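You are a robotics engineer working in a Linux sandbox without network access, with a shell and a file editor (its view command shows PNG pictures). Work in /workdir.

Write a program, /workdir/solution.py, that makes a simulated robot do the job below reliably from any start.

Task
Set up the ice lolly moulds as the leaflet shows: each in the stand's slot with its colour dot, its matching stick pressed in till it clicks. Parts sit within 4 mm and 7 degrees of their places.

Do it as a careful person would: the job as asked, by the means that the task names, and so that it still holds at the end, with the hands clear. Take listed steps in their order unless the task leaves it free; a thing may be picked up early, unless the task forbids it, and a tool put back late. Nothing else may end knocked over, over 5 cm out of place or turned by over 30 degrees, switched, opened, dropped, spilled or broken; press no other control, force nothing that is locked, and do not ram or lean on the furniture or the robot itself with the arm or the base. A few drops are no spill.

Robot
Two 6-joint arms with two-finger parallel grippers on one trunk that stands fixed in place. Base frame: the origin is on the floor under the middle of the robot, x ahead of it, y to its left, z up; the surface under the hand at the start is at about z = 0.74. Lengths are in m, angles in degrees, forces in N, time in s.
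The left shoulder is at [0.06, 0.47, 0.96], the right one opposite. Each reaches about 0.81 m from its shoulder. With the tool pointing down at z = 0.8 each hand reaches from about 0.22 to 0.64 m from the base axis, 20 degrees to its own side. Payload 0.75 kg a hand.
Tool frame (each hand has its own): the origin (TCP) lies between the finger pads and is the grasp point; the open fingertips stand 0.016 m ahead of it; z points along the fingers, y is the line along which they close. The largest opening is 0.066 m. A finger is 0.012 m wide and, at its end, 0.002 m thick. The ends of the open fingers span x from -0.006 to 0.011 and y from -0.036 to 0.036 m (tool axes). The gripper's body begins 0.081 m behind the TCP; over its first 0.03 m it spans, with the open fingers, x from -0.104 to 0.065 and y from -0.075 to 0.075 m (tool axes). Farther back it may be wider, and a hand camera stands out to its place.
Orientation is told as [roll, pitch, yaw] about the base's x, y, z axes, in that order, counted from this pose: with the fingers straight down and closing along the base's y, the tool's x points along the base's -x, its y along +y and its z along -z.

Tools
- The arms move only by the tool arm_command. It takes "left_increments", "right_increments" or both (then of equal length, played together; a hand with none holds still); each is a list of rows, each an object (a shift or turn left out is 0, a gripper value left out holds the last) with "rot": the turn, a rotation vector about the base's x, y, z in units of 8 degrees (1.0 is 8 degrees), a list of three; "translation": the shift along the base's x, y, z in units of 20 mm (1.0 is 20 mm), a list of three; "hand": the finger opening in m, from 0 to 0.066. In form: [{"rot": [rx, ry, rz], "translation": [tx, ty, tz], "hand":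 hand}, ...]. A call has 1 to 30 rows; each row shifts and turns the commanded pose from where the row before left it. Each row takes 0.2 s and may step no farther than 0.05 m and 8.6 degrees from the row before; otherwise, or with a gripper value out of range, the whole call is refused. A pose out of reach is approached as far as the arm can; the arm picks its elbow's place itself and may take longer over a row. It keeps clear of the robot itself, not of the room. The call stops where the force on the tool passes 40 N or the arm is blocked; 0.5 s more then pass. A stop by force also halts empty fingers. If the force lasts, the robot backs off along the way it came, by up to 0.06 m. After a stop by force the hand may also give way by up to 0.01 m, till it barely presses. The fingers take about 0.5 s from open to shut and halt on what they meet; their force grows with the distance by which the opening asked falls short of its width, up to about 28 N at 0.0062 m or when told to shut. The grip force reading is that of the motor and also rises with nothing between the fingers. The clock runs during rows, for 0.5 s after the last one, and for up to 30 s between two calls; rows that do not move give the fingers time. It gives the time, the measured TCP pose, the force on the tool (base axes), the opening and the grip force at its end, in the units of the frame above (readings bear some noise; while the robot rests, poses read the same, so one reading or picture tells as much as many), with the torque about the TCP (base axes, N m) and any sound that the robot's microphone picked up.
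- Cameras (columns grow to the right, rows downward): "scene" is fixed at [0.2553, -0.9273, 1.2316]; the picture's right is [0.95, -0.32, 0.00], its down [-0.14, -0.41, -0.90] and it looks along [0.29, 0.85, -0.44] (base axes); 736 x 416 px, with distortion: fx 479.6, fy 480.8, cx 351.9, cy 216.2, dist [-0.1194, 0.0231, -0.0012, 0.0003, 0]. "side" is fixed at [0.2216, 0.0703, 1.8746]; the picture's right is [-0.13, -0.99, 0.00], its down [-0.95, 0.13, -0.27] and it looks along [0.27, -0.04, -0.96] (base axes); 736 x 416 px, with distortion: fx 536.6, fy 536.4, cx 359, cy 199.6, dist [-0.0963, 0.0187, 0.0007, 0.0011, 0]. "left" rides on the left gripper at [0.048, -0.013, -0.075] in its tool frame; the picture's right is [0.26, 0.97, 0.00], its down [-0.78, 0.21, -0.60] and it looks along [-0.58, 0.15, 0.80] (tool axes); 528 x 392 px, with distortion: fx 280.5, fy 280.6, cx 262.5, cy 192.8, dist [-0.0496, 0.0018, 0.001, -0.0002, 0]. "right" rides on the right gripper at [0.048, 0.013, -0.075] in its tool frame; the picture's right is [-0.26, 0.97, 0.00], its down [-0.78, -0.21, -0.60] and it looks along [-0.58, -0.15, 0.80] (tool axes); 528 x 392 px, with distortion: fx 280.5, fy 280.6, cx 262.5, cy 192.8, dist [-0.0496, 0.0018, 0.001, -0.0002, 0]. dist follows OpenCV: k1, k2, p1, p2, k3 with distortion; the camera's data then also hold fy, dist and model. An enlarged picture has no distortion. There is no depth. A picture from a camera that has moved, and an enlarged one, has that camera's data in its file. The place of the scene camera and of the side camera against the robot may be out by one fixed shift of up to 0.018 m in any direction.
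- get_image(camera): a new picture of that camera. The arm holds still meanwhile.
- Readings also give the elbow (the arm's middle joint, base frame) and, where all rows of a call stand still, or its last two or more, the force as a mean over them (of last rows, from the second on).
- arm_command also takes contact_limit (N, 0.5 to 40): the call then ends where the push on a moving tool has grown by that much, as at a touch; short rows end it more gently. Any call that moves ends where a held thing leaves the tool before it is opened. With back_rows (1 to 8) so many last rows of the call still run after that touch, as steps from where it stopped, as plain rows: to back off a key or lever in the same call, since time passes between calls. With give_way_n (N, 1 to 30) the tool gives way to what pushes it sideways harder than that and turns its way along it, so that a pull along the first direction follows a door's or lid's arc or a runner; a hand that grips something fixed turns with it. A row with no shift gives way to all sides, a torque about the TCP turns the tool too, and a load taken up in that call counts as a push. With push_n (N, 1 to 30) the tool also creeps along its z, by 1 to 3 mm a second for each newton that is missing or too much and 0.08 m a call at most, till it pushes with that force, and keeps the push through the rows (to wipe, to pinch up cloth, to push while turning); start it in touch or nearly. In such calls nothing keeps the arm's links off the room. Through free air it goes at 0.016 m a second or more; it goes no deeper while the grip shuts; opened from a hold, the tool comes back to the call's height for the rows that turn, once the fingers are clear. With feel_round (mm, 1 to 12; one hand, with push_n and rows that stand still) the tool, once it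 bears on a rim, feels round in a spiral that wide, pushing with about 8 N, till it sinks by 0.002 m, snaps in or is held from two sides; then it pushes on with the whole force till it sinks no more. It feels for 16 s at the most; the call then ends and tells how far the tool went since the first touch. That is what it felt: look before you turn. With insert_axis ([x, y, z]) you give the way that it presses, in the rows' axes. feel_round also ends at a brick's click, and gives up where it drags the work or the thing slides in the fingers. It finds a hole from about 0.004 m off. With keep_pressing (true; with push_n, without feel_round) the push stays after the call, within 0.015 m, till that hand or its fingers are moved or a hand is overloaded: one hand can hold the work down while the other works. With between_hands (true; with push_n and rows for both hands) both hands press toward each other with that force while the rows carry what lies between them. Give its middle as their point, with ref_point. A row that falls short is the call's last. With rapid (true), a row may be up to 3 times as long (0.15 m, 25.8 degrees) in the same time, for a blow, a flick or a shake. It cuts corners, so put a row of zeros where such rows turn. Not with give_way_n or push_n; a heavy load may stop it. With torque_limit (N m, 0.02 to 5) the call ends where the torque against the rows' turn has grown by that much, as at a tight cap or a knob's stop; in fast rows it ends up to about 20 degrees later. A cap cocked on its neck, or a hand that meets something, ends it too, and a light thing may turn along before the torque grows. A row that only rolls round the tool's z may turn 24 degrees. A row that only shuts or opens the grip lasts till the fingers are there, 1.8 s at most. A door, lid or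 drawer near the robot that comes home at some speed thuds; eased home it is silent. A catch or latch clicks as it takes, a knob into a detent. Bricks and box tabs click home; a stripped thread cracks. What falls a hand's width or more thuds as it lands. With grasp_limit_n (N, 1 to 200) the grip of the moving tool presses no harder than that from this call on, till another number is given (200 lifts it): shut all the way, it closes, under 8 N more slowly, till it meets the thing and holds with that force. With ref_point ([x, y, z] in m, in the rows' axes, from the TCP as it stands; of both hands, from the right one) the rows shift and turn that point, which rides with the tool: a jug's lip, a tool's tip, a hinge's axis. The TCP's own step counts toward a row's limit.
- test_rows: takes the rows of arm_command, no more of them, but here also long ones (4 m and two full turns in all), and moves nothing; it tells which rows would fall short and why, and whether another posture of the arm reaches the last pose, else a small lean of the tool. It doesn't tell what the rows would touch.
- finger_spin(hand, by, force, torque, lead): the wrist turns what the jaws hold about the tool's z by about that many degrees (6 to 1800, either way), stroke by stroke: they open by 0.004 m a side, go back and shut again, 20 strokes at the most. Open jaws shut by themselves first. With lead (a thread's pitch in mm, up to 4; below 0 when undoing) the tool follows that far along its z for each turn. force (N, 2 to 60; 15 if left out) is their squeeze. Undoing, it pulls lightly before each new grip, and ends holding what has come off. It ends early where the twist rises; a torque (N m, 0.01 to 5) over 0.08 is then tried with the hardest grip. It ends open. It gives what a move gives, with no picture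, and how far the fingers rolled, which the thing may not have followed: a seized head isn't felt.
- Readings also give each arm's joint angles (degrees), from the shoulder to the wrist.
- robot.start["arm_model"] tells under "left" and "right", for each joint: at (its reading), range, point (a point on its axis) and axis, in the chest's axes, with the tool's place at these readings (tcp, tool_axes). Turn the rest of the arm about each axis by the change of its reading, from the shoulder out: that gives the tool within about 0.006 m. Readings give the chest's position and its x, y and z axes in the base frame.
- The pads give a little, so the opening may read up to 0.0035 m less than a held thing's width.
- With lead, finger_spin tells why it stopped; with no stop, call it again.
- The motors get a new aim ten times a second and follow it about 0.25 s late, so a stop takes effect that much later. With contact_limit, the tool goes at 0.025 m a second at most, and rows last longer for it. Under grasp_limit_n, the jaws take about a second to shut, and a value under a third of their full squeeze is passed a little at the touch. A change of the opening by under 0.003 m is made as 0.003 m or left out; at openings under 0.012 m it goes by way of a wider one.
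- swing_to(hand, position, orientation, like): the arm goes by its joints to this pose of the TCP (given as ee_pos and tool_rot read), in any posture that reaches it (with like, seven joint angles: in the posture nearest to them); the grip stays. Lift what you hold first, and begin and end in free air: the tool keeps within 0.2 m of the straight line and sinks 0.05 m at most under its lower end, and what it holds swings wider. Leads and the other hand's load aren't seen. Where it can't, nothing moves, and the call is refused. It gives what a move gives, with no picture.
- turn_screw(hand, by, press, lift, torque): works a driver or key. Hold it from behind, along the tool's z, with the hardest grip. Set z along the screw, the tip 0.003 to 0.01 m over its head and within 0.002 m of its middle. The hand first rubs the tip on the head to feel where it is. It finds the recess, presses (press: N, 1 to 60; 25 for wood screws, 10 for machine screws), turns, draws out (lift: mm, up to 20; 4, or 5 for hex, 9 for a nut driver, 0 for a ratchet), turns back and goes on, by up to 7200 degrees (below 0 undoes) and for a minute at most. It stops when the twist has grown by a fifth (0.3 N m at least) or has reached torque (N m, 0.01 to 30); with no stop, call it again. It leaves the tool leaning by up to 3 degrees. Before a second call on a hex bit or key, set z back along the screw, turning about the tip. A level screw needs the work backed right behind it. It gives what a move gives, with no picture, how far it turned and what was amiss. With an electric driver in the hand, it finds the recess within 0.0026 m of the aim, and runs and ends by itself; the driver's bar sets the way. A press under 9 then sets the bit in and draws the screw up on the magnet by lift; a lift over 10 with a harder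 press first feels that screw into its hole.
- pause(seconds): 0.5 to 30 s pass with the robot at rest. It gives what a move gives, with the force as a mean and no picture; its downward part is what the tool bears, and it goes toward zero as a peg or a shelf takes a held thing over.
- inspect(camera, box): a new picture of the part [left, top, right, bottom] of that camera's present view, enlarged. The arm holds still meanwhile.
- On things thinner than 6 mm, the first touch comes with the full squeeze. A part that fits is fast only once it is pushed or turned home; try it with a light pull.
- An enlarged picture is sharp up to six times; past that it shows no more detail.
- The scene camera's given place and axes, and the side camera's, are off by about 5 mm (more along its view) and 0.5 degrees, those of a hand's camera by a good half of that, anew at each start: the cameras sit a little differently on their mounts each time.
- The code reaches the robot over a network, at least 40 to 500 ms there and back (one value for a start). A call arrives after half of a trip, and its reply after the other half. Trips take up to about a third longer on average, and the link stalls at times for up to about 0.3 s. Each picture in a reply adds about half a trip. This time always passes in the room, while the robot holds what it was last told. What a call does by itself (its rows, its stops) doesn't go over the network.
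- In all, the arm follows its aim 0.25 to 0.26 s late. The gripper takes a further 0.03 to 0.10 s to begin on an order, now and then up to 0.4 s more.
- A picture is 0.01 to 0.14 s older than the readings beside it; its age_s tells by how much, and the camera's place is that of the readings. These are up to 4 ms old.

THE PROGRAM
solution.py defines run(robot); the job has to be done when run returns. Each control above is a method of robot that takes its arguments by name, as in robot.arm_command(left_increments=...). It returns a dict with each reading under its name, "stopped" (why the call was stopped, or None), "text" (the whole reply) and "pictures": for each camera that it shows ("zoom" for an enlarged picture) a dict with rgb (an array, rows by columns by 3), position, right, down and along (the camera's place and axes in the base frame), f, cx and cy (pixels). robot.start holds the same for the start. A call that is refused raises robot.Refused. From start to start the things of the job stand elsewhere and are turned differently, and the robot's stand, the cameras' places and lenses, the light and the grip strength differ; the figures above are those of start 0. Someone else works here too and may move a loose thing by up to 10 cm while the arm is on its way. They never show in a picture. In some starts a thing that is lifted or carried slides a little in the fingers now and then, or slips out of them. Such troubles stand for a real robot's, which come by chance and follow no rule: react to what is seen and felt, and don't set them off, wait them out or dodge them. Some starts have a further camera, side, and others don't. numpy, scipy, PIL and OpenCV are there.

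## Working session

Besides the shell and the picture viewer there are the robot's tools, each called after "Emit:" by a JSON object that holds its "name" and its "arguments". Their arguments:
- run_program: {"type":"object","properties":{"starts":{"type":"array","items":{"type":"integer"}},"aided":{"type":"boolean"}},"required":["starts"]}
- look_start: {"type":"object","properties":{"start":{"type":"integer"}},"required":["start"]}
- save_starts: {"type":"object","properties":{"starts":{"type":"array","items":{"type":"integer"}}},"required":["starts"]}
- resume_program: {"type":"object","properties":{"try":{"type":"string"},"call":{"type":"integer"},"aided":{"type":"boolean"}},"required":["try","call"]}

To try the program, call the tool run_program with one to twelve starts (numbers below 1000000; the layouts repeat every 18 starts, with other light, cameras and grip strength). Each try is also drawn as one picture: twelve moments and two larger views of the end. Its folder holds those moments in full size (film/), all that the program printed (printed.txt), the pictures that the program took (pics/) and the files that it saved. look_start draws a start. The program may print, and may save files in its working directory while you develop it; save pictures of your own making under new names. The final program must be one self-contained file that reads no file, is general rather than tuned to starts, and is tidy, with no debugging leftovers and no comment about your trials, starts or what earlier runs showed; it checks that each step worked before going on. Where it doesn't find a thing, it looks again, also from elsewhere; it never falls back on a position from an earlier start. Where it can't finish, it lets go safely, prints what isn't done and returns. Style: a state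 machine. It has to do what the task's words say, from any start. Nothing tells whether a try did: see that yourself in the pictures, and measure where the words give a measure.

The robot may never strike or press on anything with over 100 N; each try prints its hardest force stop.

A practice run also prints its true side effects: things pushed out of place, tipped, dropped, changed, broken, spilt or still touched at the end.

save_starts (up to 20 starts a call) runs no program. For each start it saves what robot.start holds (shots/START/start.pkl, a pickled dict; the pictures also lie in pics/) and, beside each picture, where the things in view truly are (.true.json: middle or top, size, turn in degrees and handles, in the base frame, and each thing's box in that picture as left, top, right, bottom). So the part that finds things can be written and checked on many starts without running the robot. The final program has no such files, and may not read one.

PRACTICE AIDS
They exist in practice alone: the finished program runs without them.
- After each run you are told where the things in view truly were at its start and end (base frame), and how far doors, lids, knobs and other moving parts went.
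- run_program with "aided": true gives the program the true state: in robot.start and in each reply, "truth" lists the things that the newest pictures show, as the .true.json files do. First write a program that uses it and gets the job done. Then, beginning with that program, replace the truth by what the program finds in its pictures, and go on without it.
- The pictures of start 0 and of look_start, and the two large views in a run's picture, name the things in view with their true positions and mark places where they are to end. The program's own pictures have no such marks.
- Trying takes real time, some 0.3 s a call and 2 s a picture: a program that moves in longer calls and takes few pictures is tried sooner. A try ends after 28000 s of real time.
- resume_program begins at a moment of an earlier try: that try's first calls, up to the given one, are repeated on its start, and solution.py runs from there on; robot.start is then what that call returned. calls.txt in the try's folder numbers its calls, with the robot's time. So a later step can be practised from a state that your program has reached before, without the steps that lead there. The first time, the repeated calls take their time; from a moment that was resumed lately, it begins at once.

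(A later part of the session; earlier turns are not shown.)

View /workdir/pics/x1.png

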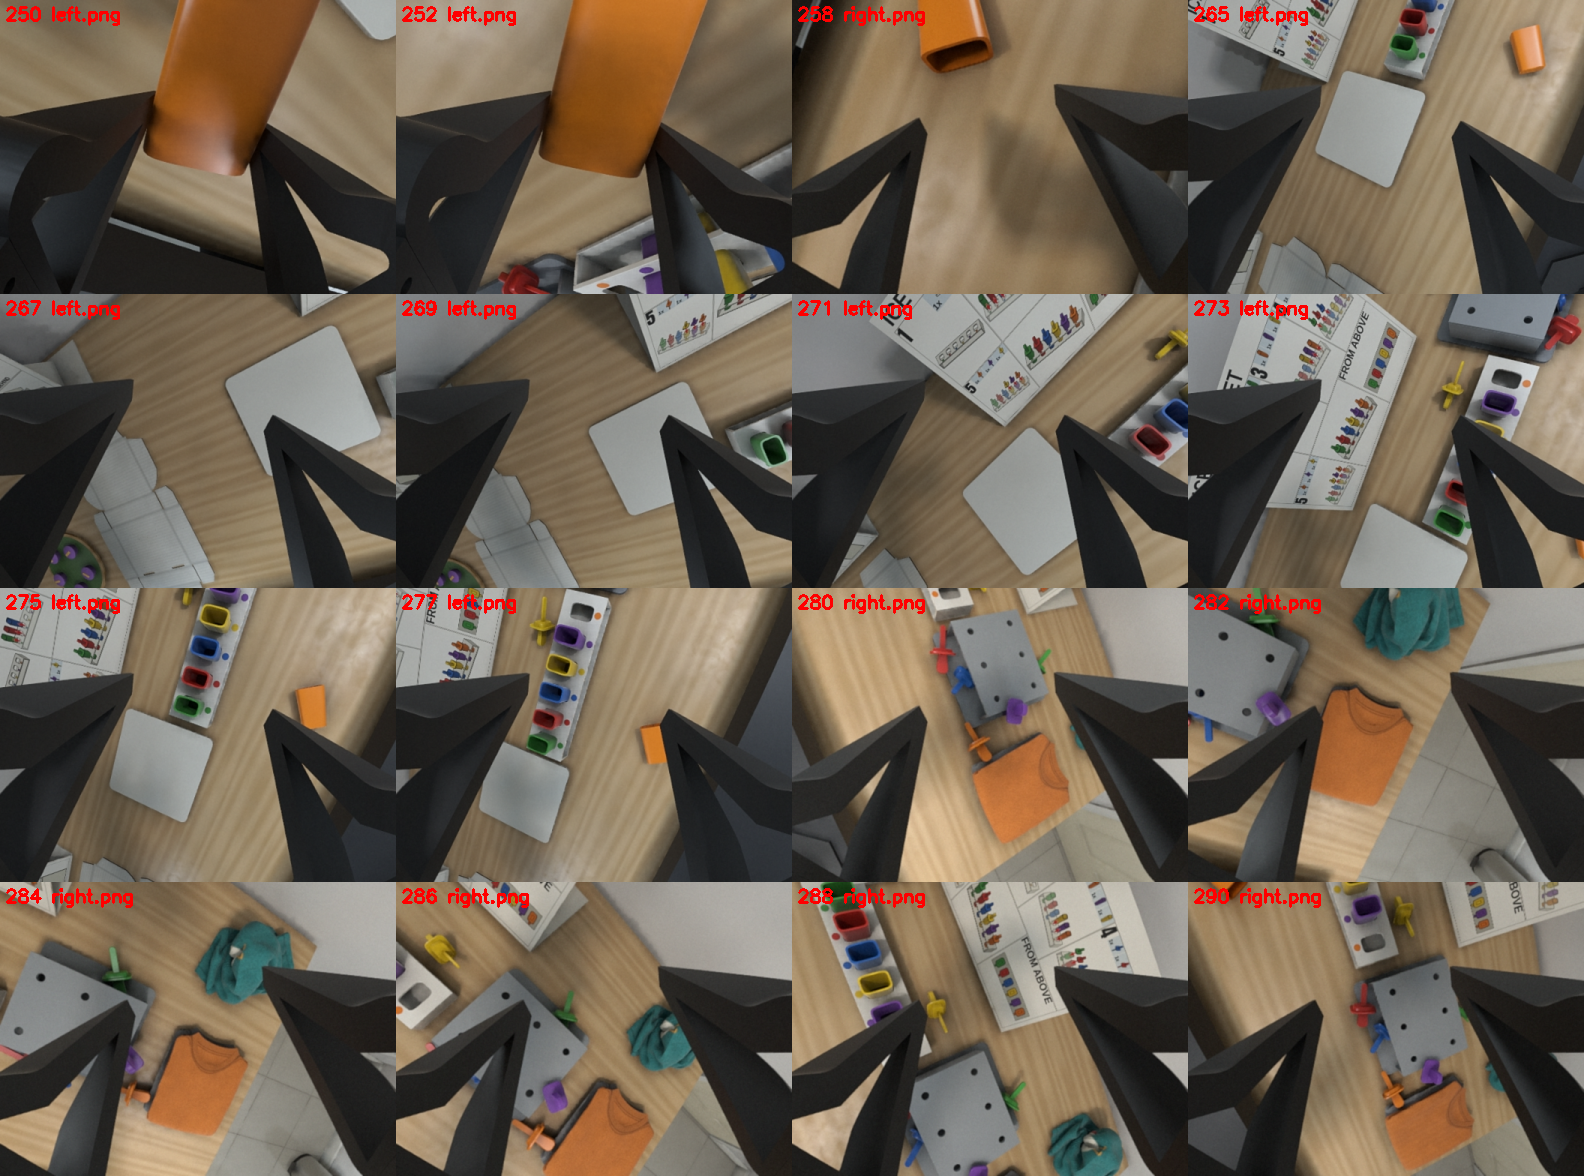

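View /workdir/pics/x2.png

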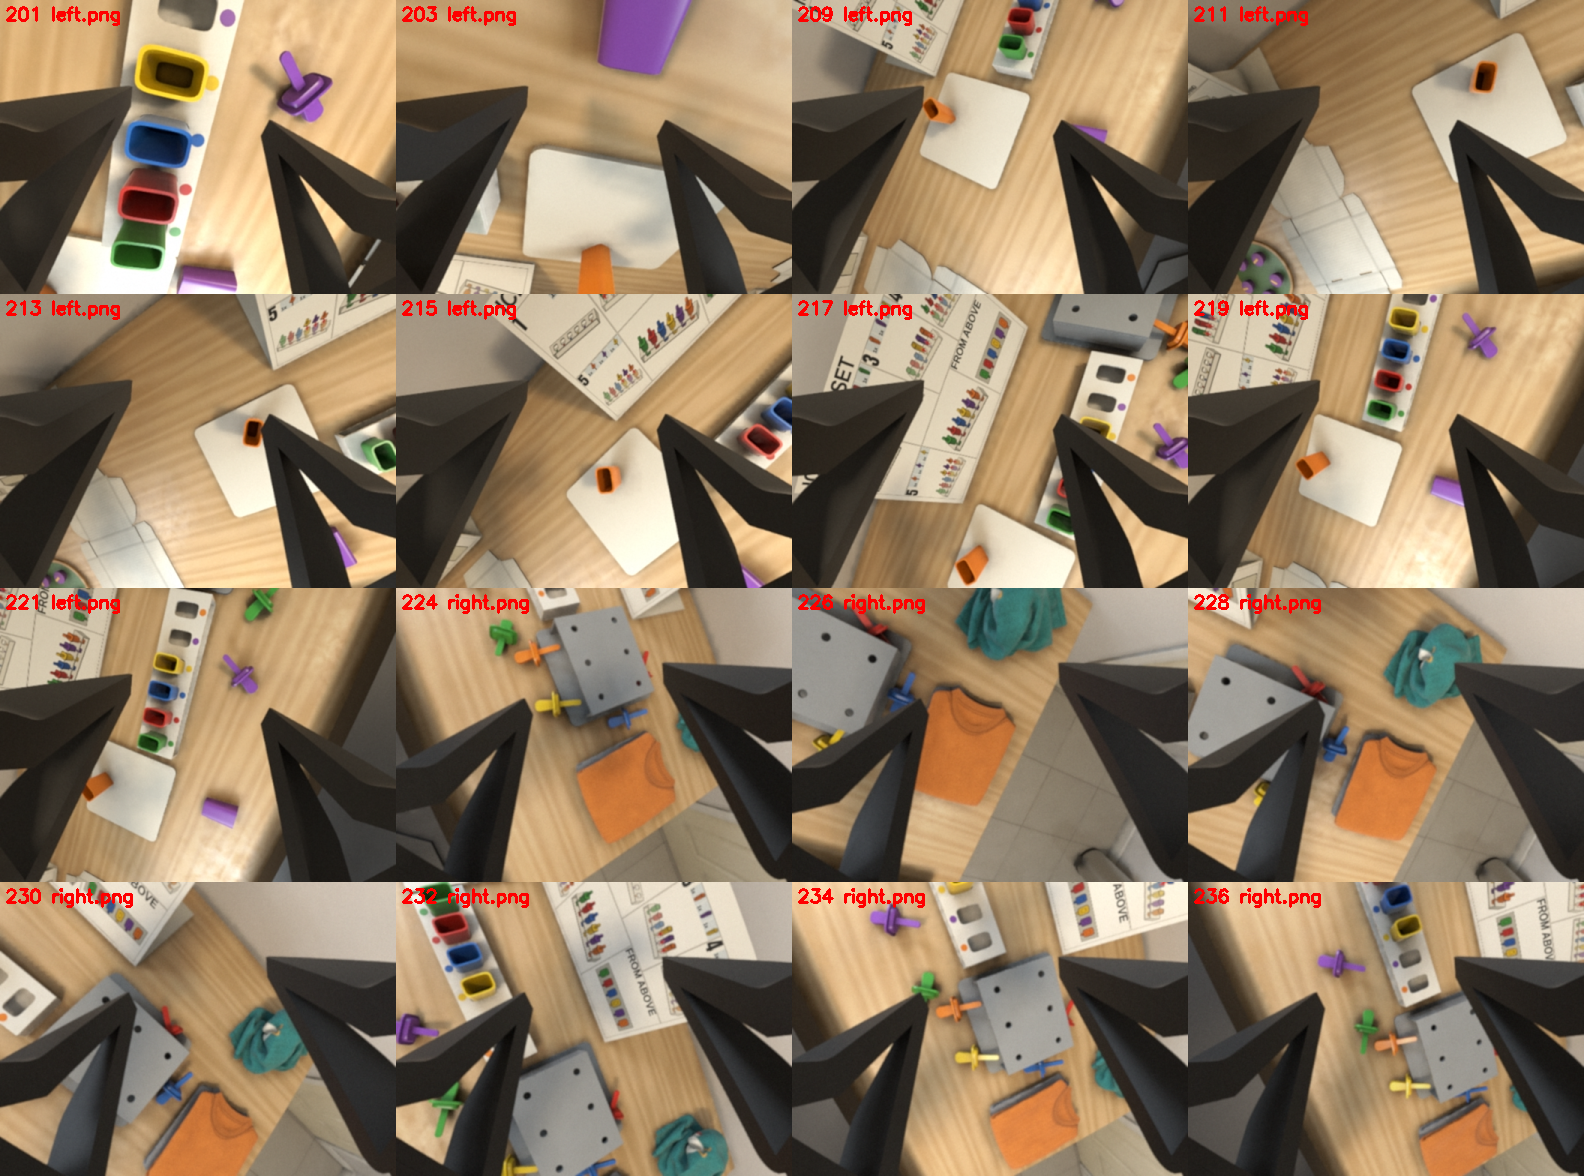

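```bash
cd /workdir; cat t49.py; grep -n "^\[2[3-6][0-9] \|^\[3[4-7][0-9] \|^#\|missed\| ! " runs/035_start75/trace.txt | awk -F'[][# ]+' '1' | cut -c1-200 | sed -n 1,70p; cat inject.py
```

```text
from off import *
d,LOG,C=load_run(sys.argv[1]); lo,hi=map(int,sys.argv[2:4]); hand=sys.argv[4]
for i in range(lo,hi):
    n,k,r=LOG[i]; tt={t['name']:t for t in r.get('truth',[])}
    print(i,n,len(k.get(hand+'_increments',[])),np.round(np.array(r.get(hand+'_ee_pos',[0]*3))*1e3),r.get(hand+'_contact_force'),r.get(hand+'_opening'),r.get('heard'),[(np.round(np.array(tt[x]['centre'])*1e3).tolist(),round(tt[x]['yaw']),round(tt[x]['tilt'])) for x in sys.argv[5:] if x in tt])
8:        missed 51 ease_to [-2.3  0.9 -7.8  0.2  0.8  0.1]
9:        missed 54 settle [ 3.2 -1.   5.8 -0.3 -0.9 -0.2]
60:        missed 140 release [ 1.9 -1.4  5.  -0.3 -0.3 -0.4]
87:        missed 169 release [ 3.2 -0.4  4.8 -0.2 -0.5  0.3]
117:[230 550s] lower left o44.9 l30 F[0.8, -0.4, 2.2] [502, 29, 809] 0 91 true [496, 24, 810] 0 90
119:[231 552s] release left o44.9 l30 F[2.1, -2.7, 2.2] [502, 29, 784] 0 91 true [495, 24, 785] 0 90
120:[234 555s] verify
123:[236 557s] choose after yellow mould [502, 30, 784] 0 -90 true [496, 25, 784] 0 90
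124:[236 558s] approach purple mould left top c9.8 g0.0 w46 l100 wl12 gap10 [387, 263, 755] 88 160 true [382, 259, 754] 87 172
126:[239 564s] grasp purple mould left top c9.8 g0.0 w46 l100 wl12 gap10 [386, 264, 753] 89 102 true [382, 259, 754] 87 172
128:[246 572s] carry left o45.8 l100 F[-0.4, 0.6, -4.2] [389, 263, 816] 89 94 true [385, 261, 800] 70 171
130:[247 574s] set_down left o45.8 l81 F[-0.4, 0.6, -4.2] [389, 265, 800] 70 -9 true [385, 261, 800] 70 171
132:[252 585s] choose after purple mould [369, 72, 753] 87 82 true [364, 68, 754] 87 -90
133:[252 586s] approach purple mould right top c1.3 g0.0 w46 l45 wl42 gap23 [369, 72, 753] 87 82 true [364, 68, 754] 87 -90
136:[255 593s] recover
137:[256 594s] choose after purple mould None true [300, -1, 754] 87 -90
138:[256 594s] search
145:        missed 300 ease_to [ 3.7  1.6  4.1  0.4 -0.  -0.7]
146:        missed 301 ease_to [ 7.  -0.3  9.1  0.9 -0.5 -0.5]
147:        missed 304 ease_to [ 5.2  0.6  9.3  0.6  0.  -0.4]
148:        missed 307 ease_to [ 5.8 -0.5  9.2  0.5 -0.2 -0.4]
149:        missed 308 settle [ 5.9 -0.4  9.1  0.7 -0.4 -0.4]
150:        missed 309 settle [ 5.9 -0.1  9.   0.5 -0.4 -0.3]
151:        missed 311 grasp [-7.7  0.2 -8.3 -1.3  0.6  1.1]
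161:        missed 326 insert [-4.5 -2.  -8.   0.2 -0.1 -0.3]
163:        missed 327 ease_to [-4.3 -1.5 -7.8  0.4 -0.  -0.4]
165:        missed 328 ease_to [ -4.9  -1.7 -11.6   0.    0.2   0.3]
167:        missed 329 ease_to [-2.8  0.2 -5.9  0.5  0.  -0.1]
169:        missed 330 ease_to [-2.5 -0.8 -5.5 -0.2 -0.2 -0. ]
171:        missed 331 ease_to [-1.4  1.  -5.3  0.4 -0.1 -0.1]
173:        missed 332 ease_to [-1.9 -0.  -5.7 -0.2  0.2  0.2]
178:        missed 336 insert [ 2.1  3.9 10.4  1.2 -0.2 -0.6]
188:        missed 345 insert [ 1.8  3.6 11.5  1.1 -0.4 -0.2]
195:        missed 351 insert [ 2.2  3.3 12.6  1.1 -0.3  0.1]
202:[357 727s] lower right o44.9 l69 F[-8.6, -4.9, 4.0] [500, -22, 809] 0 91 true [494, -27, 809] 4 90
204:[358 728s] release right o44.9 l69 F[-7.6, -4.8, 4.2] [501, -23, 785] 0 91 true [494, -28, 785] 3 90
205:[361 732s] verify
208:[363 735s] choose after purple mould [502, -21, 784] 0 -89 true [494, -27, 784] 0 90
209:[363 736s] approach orange mould left top c9.7 g0.0 w46 l90 wl2 gap16 [374, 345, 755] 89 172 true [371, 342, 754] 87 -162
211:[367 742s] grasp orange mould left top c9.7 g0.0 w46 l90 wl3 gap19 [375, 346, 753] 88 170 true [371, 342, 754] 87 -162
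213:[374 748s] carry left o45.2 l90 F[-0.8, 0.3, -4.9] [377, 347, 816] 90 177 true [373, 342, 815] 88 -148
215:[375 748s] set_down left o45.2 l90 F[-0.8, 0.3, -4.9] [377, 346, 815] 89 -126 true [373, 342, 816] 88 -148
285:     ! 545 snap None
334:     ! 675 snap None
370:        missed 756 ease_to [-1.9  0.9 -5.4  0.3  0.4  0.1]
375:     ! 760 snap None
407:     ! 806 snap None
441:     ! 876 snap None
467:        missed 925 hand_over [ 0.9 -0.2  5.5 -0.1 -0.7  0.3]
485:     ! 940 snap None
_S=int(os.getcwd().split('start')[-1]); _mode=_S%4; _rng=np.random.default_rng(_S); _count={}
def _nth(key,*which):
    _count[key]=_count.get(key,0)+1; return _count[key] in which
def _moved(T,r,turn):
    a=_rng.uniform(0,2*np.pi); return nudged(T,(r*np.cos(a),r*np.sin(a),0,0,0,turn))
_rec=Scout.recognised
def recognised(self,shot,part):
    ok=_rec(self,shot,part)
    if ok and _mode==0 and _nth(('rec',part.kind),2,5):
        for _ in range(50):
            T=_moved(part.T,_rng.uniform(15,100),_rng.uniform(-30,30))
            if clearance(placed(T,part_balls(part.kind)),self.world.boxes(part),0)>.01: break
        print('INJECT moved late',part,difference(T,part.T)); part.T=T
    return ok
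Scout.recognised=recognised
_approach=Job.approach
def approach(self):
    part=self.part
    if _mode==3 and _nth(('app',part.kind),2,5):
        for _ in range(50):
            T=_moved(part.T,_rng.uniform(15,100),_rng.uniform(-30,30))
            if clearance(placed(T,part_balls(part.kind)),self.world.boxes(part),0)>.01: break
        print('INJECT moved early',part,difference(T,part.T)); part.T=T; self.plan(part)
        if not self.reach: return self.choose
    return _approach(self)
Job.approach=approach
_carry=Job.carry
def carry(self):
    if _mode==1 and self.part.kind=='mould' and _nth('stand',1,4) or _mode==1 and self.part.kind=='stick' and _nth('stand2',5):
        T=_moved(self.world.stand,_rng.uniform(15,70),_rng.uniform(-12,12)); print('INJECT stand',difference(T,self.world.stand)); self.world.move_stand(T)
    return _carry(self)
Job.carry=carry
_crooked=Job.crooked
def crooked(self,part):
    if _mode==2 and traceback.extract_stack()[-2].name=='verify' and _nth(('cr',part.kind),2,5): print('INJECT crooked',part); return True
    return _crooked(self,part)
Job.crooked=crooked
if _S==66:
    _mode=9; _insert=Job.insert
    def insert(self):
        if self.part.colour=='blue' and self.part.kind=='stick': raise Setback('INJECTED refusal')
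        return _insert(self)
    Job.insert=insert
if _S==67:
    _mode=9
    def bad(self): raise Setback('INJECTED refusal')
    for n in ('aim','set_down','put_back'):
        setattr(Job,n,type(bad)(bad.__code__,globals(),n))
```

```bash
cd /workdir; sed -n 130,206p runs/035_start75/trace.txt | cut -c1-190; python t49.py 035_start75 248 256 left "purple lolly mould"; python t49.py 035_start75 250 256 right "purple lolly mould"; python t49.py 035_start75 355 364 right "grey drainer" "lolly stand"
```

```text
[247 574s] set_down left o45.8 l81 F[-0.4, 0.6, -4.2] [389, 265, 800] 70 -9 true [385, 261, 800] 70 171
     seen_in_hand #249 ok s1.00 n360 L376 fits1 [-0.  -0.1 -0.1 -0.1 -0.2  0.1] 
[252 585s] choose after purple mould [369, 72, 753] 87 82 true [364, 68, 754] 87 -90
[252 586s] approach purple mould right top c1.3 g0.0 w46 l45 wl42 gap23 [369, 72, 753] 87 82 true [364, 68, 754] 87 -90
     recognised #255 NO s0.08 n32 L268 fits1  []
purple mould, approach: it does not lie as expected
[255 593s] recover
[256 594s] choose after purple mould None true [300, -1, 754] 87 -90
[256 594s] search
     study purple mould [307.   2. 752.] True [307, 2, 753] 88 -102 true [300, -1, 754] 87 -90 # 293
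[293 646s] choose after purple mould [307, 2, 753] 88 -102 true [300, -1, 754] 87 -90
[293 648s] approach purple mould right top c5.8 g2.6 w49 l46 wl45 gap4 [307, 2, 753] 88 -102 true [300, -1, 754] 87 -90
     recognised #295 ok s0.97 n169 L252 fits2 [-1.7  0.4 -2.3  1.4  1.4 -0.8] [0.17]
[296 653s] grasp purple mould right top c6.4 g1.2 w48 l55 wl38 gap2 [305, 3, 750] 89 -157 true [300, -1, 754] 87 -90
     still_there #297 ok s0.93 n141 L177 fits1 [-2.2  0.5 -2.6 -0.6 -0.8  0. ] 
        missed 300 ease_to [ 3.7  1.6  4.1  0.4 -0.  -0.7]
        missed 301 ease_to [ 7.  -0.3  9.1  0.9 -0.5 -0.5]
        missed 304 ease_to [ 5.2  0.6  9.3  0.6  0.  -0.4]
        missed 307 ease_to [ 5.8 -0.5  9.2  0.5 -0.2 -0.4]
        missed 308 settle [ 5.9 -0.4  9.1  0.7 -0.4 -0.4]
        missed 309 settle [ 5.9 -0.1  9.   0.5 -0.4 -0.3]
        missed 311 grasp [-7.7  0.2 -8.3 -1.3  0.6  1.1]
[311 665s] carry right o47.5 l54 F[-1.4, -1.0, -4.8] [314, 3, 799] 87 -170 true [309, 1, 808] 87 -151
     seen_in_hand #312 ok s1.00 n133 L114 fits1 [ 3.6 -1.  -5.1  0.9 -0.6 -0.6] 
[312 666s] aim right o47.5 l54 F[-1.4, -1.0, -4.8] [315, 4, 806] 87 -168 true [309, 1, 808] 87 -151
     stand_seen #315 NO s0.00 n16 L0 fits1  
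     seen_in_hand #315 ok s0.98 n115 L109 fits1 [-0.3 -0.   0.7 -0.1  0.6  0. ] 
     stand_seen #322 ok s0.00 n150 L0 fits1 [0.2 0.1 0.4 0.2 0.  0.1] 
[324 690s] insert right o47.4 l54 F[-9.9, -5.5, 1.2] [497, -23, 824] 1 90 true [490, -30, 824] 2 99
     seen_in_hand #325 ok s0.97 n105 L93 fits1 [ 0.4  0.4 -0.6 -0.2  0.   0.1] 
        326 glide true rel [-4. -2. 44.] tilt 2/0 est rel [-4.4 -1.9 44. ] F[-1.9, -0.1, -4.5]
        missed 326 insert [-4.5 -2.  -8.   0.2 -0.1 -0.3]
        327 glide true rel [-3. -2. 51.] tilt 2/0 est rel [-4.2 -1.3 51.3] F[-1.3, -0.4, -4.3]
        missed 327 ease_to [-4.3 -1.5 -7.8  0.4 -0.  -0.4]
        328 glide true rel [-4. -2. 38.] tilt 1/0 est rel [-5.  -1.7 38.4] F[-9.5, -5.5, 2.0]
        missed 328 ease_to [ -4.9  -1.7 -11.6   0.    0.2   0.3]
        329 glide true rel [-3. -1. 37.] tilt 2/0 est rel [-2.8  0.5 37.2] F[-9.6, -6.2, 4.6]
        missed 329 ease_to [-2.8  0.2 -5.9  0.5  0.  -0.1]
        330 glide true rel [-2. -2. 54.] tilt 3/0 est rel [-2.4 -0.8 53.5] F[-1.8, -0.2, -3.7]
        missed 330 ease_to [-2.5 -0.8 -5.5 -0.2 -0.2 -0. ]
        331 glide true rel [-2. -0. 45.] tilt 2/0 est rel [-1.3  1.2 44.7] F[-1.1, -0.7, 1.9]
        missed 331 ease_to [-1.4  1.  -5.3  0.4 -0.1 -0.1]
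        332 glide true rel [-2. -1. 37.] tilt 3/0 est rel [-2.  -0.1 37.2] F[-10.4, -4.2, 2.9]
        missed 332 ease_to [-1.9 -0.  -5.7 -0.2  0.2  0.2]
        333 glide true rel [ 0. -2. 58.] tilt 3/0 est rel [-0.  -1.  57.4] F[3.4, 1.3, -3.7]
        334 glide true rel [ 1. -2. 46.] tilt 3/0 est rel [ 0.7 -1.  46.5] F[1.6, 1.3, 2.4]
        335 glide true rel [-2. -1. 39.] tilt 3/0 est rel [-1.4  0.2 38.9] F[-9.9, -5.4, 2.3]
        336 glide true rel [ 0.  1. 37.] tilt 8/0 est rel [ 2.3  4.5 35.5] F[-4.1, -2.2, 7.6]
        missed 336 insert [ 2.1  3.9 10.4  1.2 -0.2 -0.6]
        337 glide true rel [-1. -4. 61.] tilt 8/0 est rel [ 0.9 -1.  59.4] F[-1.3, -0.6, -4.4]
     seen_in_hand #338 ok s0.96 n102 L88 fits1 [ 0.6  2.4 -3.9 -3.9  8.1  2.5] 
        339 glide true rel [ 4.  1. 60.] tilt 2/0 est rel [ 0.9 -0.3 60.7] F[8.0, 4.4, -3.5]
        340 glide true rel [ 4.  1. 49.] tilt 2/0 est rel [ 1.1  0.5 50. ] F[-5.7, -2.7, 2.2]
        341 glide true rel [ 1. -0. 40.] tilt 1/0 est rel [-1.4 -1.  40.5] F[-6.3, -3.4, 1.9]
        342 glide true rel [ 3.  1. 61.] tilt 2/0 est rel [-0.4  0.1 60.9] F[-0.2, -0.7, -4.9]
        343 glide true rel [ 3.  1. 49.] tilt 2/0 est rel [ 0.2  0.1 49.8] F[-2.1, -1.8, 1.6]
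        344 glide true rel [ 3.  1. 41.] tilt 2/0 est rel [ 0.4 -0.1 41.8] F[-6.8, -3.8, 1.7]
        345 glide true rel [ 5.  3. 37.] tilt 2/0 est rel [ 2.1  4.1 36.7] F[-5.6, -2.6, 7.3]
        missed 345 insert [ 1.8  3.6 11.5  1.1 -0.4 -0.2]
        346 glide true rel [ 3. -2. 61.] tilt 2/0 est rel [-0.9 -0.8 60.6] F[8.8, 6.5, -4.0]
     seen_in_hand #347 ok s0.91 n98 L87 fits1 [-0.2 -0.6 -2.1  0.6  3.1 -1.9] 
        348 glide true rel [ 0.  3. 58.] tilt 2/0 est rel [-0.7 -0.1 58.3] F[-0.4, 0.6, 2.5]
        349 glide true rel [ 0.  3. 48.] tilt 2/0 est rel [-1.3  0.2 49. ] F[-8.2, -3.1, 3.3]
        350 glide true rel [ 0.  3. 43.] tilt 2/0 est rel [-0.8  0.2 43.4] F[-9.5, -5.0, 2.9]
        351 glide true rel [ 3.  6. 37.] tilt 1/0 est rel [ 2.3  3.8 37.7] F[-10.6, -5.6, 9.9]
        missed 351 insert [ 2.2  3.3 12.6  1.1 -0.3  0.1]
        352 glide true rel [ 1.  2. 61.] tilt 0/0 est rel [-0.1 -0.  60.8] F[9.5, 5.6, -3.6]
     seen_in_hand #353 ok s0.92 n89 L91 fits1 [-0.2  0.1 -0.8  0.1  3.7 -0.1] 
        354 glide true rel [ 0. -0. 58.] tilt 4/0 est rel [ 0.9 -1.  59. ] F[2.3, 1.9, 1.8]
        355 glide true rel [ 0.  1. 49.] tilt 4/0 est rel [ 0.7  0.3 49.9] F[-9.0, -5.0, 2.8]
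        356 glide true rel [-1. -0. 40.] tilt 4/0 est rel [ 0.4 -0.7 41.4] F[-0.3, 0.4, 1.3]
        357 glide true rel [-1.  1. 25.] tilt 4/0 est rel [-0.3  0.1 25.4] F[-8.6, -4.9, 4.0]
[357 727s] lower right o44.9 l69 F[-8.6, -4.9, 4.0] [500, -22, 809] 0 91 true [494, -27, 809] 4 90
        358 glide true rel [-1. -0.  1.] tilt 3/0 est rel [ 0.5 -0.3  1.8] F[-7.6, -4.8, 4.2]
[358 728s] release right o44.9 l69 F[-7.6, -4.8, 4.2] [501, -23, 785] 0 91 true [494, -28, 785] 3 90
[361 732s] verify
     stand_seen #363 ok s0.00 n85 L0 fits1 [ 0.5  0.6 -0.6 -0.2 -0.1 -0.2] 
248 arm_command 19 [367.  41. 801.] [-5.3, 9.3, 0.5] 0.0458 None [([365.0, 65.0, 785.0], -92, 87)]
249 get_image 0 [0. 0. 0.] None None None [([365.0, 65.0, 785.0], -92, 87)]
250 arm_command 7 [366.  44. 770.] [3.0, -5.8, 8.5] 0.0459 None [([364.0, 68.0, 754.0], -92, 87)]
251 arm_command 2 [366.  44. 770.] [-0.1, 1.5, 0.1] 0.06 None [([364.0, 68.0, 754.0], -90, 87)]
252 arm_command 8 [368.  36. 823.] [0.5, -1.1, -3.5] 0.06 None [([364.0, 68.0, 754.0], -90, 87)]
253 arm_command 19 [ 330.  398. 1050.] [5.4, -1.9, 3.4] 0.06 None [([364.0, 68.0, 754.0], -90, 87)]
254 arm_command 0 [ 329.  398. 1049.] [3.2, -1.5, 2.8] 0.06 None [([314.0, 15.0, 754.0], -90, 87)]
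255 get_image 0 [0. 0. 0.] None None None [([300.0, -1.0, 754.0], -90, 87)]
250 arm_command 0 [ 318. -404. 1048.] [0.2, 0.9, 0.6] 0.066 None [([364.0, 68.0, 754.0], -92, 87)]
251 arm_command 0 [ 318. -404. 1048.] [-0.3, 0.4, 0.8] 0.066 None [([364.0, 68.0, 754.0], -90, 87)]
252 arm_command 0 [ 318. -404. 1048.] [0.1, -0.4, -0.6] 0.066 None [([364.0, 68.0, 754.0], -90, 87)]
253 arm_command 0 [ 318. -404. 1048.] [-0.1, 0.1, 0.1] 0.066 None [([364.0, 68.0, 754.0], -90, 87)]
254 arm_command 21 [384.   2. 817.] [-5.4, -6.7, 2.0] 0.066 None [([314.0, 15.0, 754.0], -90, 87)]
255 get_image 0 [0. 0. 0.] None None None [([300.0, -1.0, 754.0], -90, 87)]
355 arm_command 4 [497. -31. 862.] [-9.0, -5.0, 2.8] 0.0449 None [([545.0, -250.0, 771.0], -90, 0), ([495.0, 50.0, 762.0], -90, 0)]
356 arm_command 4 [497. -32. 854.] [-0.3, 0.4, 1.3] 0.0449 None [([545.0, -250.0, 771.0], -90, 0), ([495.0, 50.0, 762.0], -90, 0)]
357 arm_command 7 [496. -31. 838.] [-8.6, -4.9, 4.0] 0.0449 None [([545.0, -250.0, 771.0], -90, 0), ([495.0, 50.0, 762.0], -90, 0)]
358 arm_command 7 [497. -32. 815.] [-7.6, -4.8, 4.2] 0.0449 None [([545.0, -250.0, 771.0], -90, 0), ([495.0, 50.0, 762.0], -90, 0)]
359 arm_command 2 [497. -32. 815.] [3.8, 1.7, -1.8] 0.0449 None [([545.0, -250.0, 771.0], -90, 0), ([495.0, 50.0, 762.0], -90, 0)]
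360 arm_command 2 [497. -32. 815.] [-0.7, -0.2, -1.8] 0.0539 None [([545.0, -250.0, 771.0], -90, 0), ([495.0, 50.0, 762.0], -90, 0)]
361 arm_command 8 [494. -76. 837.] [7.2, 6.4, -4.9] 0.0539 None [([552.0, -271.0, 771.0], -84, 0), ([495.0, 50.0, 762.0], -90, 0)]
362 arm_command 10 [491. -64. 876.] [-1.5, -1.5, -3.8] 0.0659 None [([552.0, -272.0, 771.0], -84, 0), ([495.0, 50.0, 762.0], -90, 0)]
363 get_image 0 [0. 0. 0.] None None None [([552.0, -272.0, 771.0], -84, 0), ([495.0, 50.0, 762.0], -90, 0)]
```

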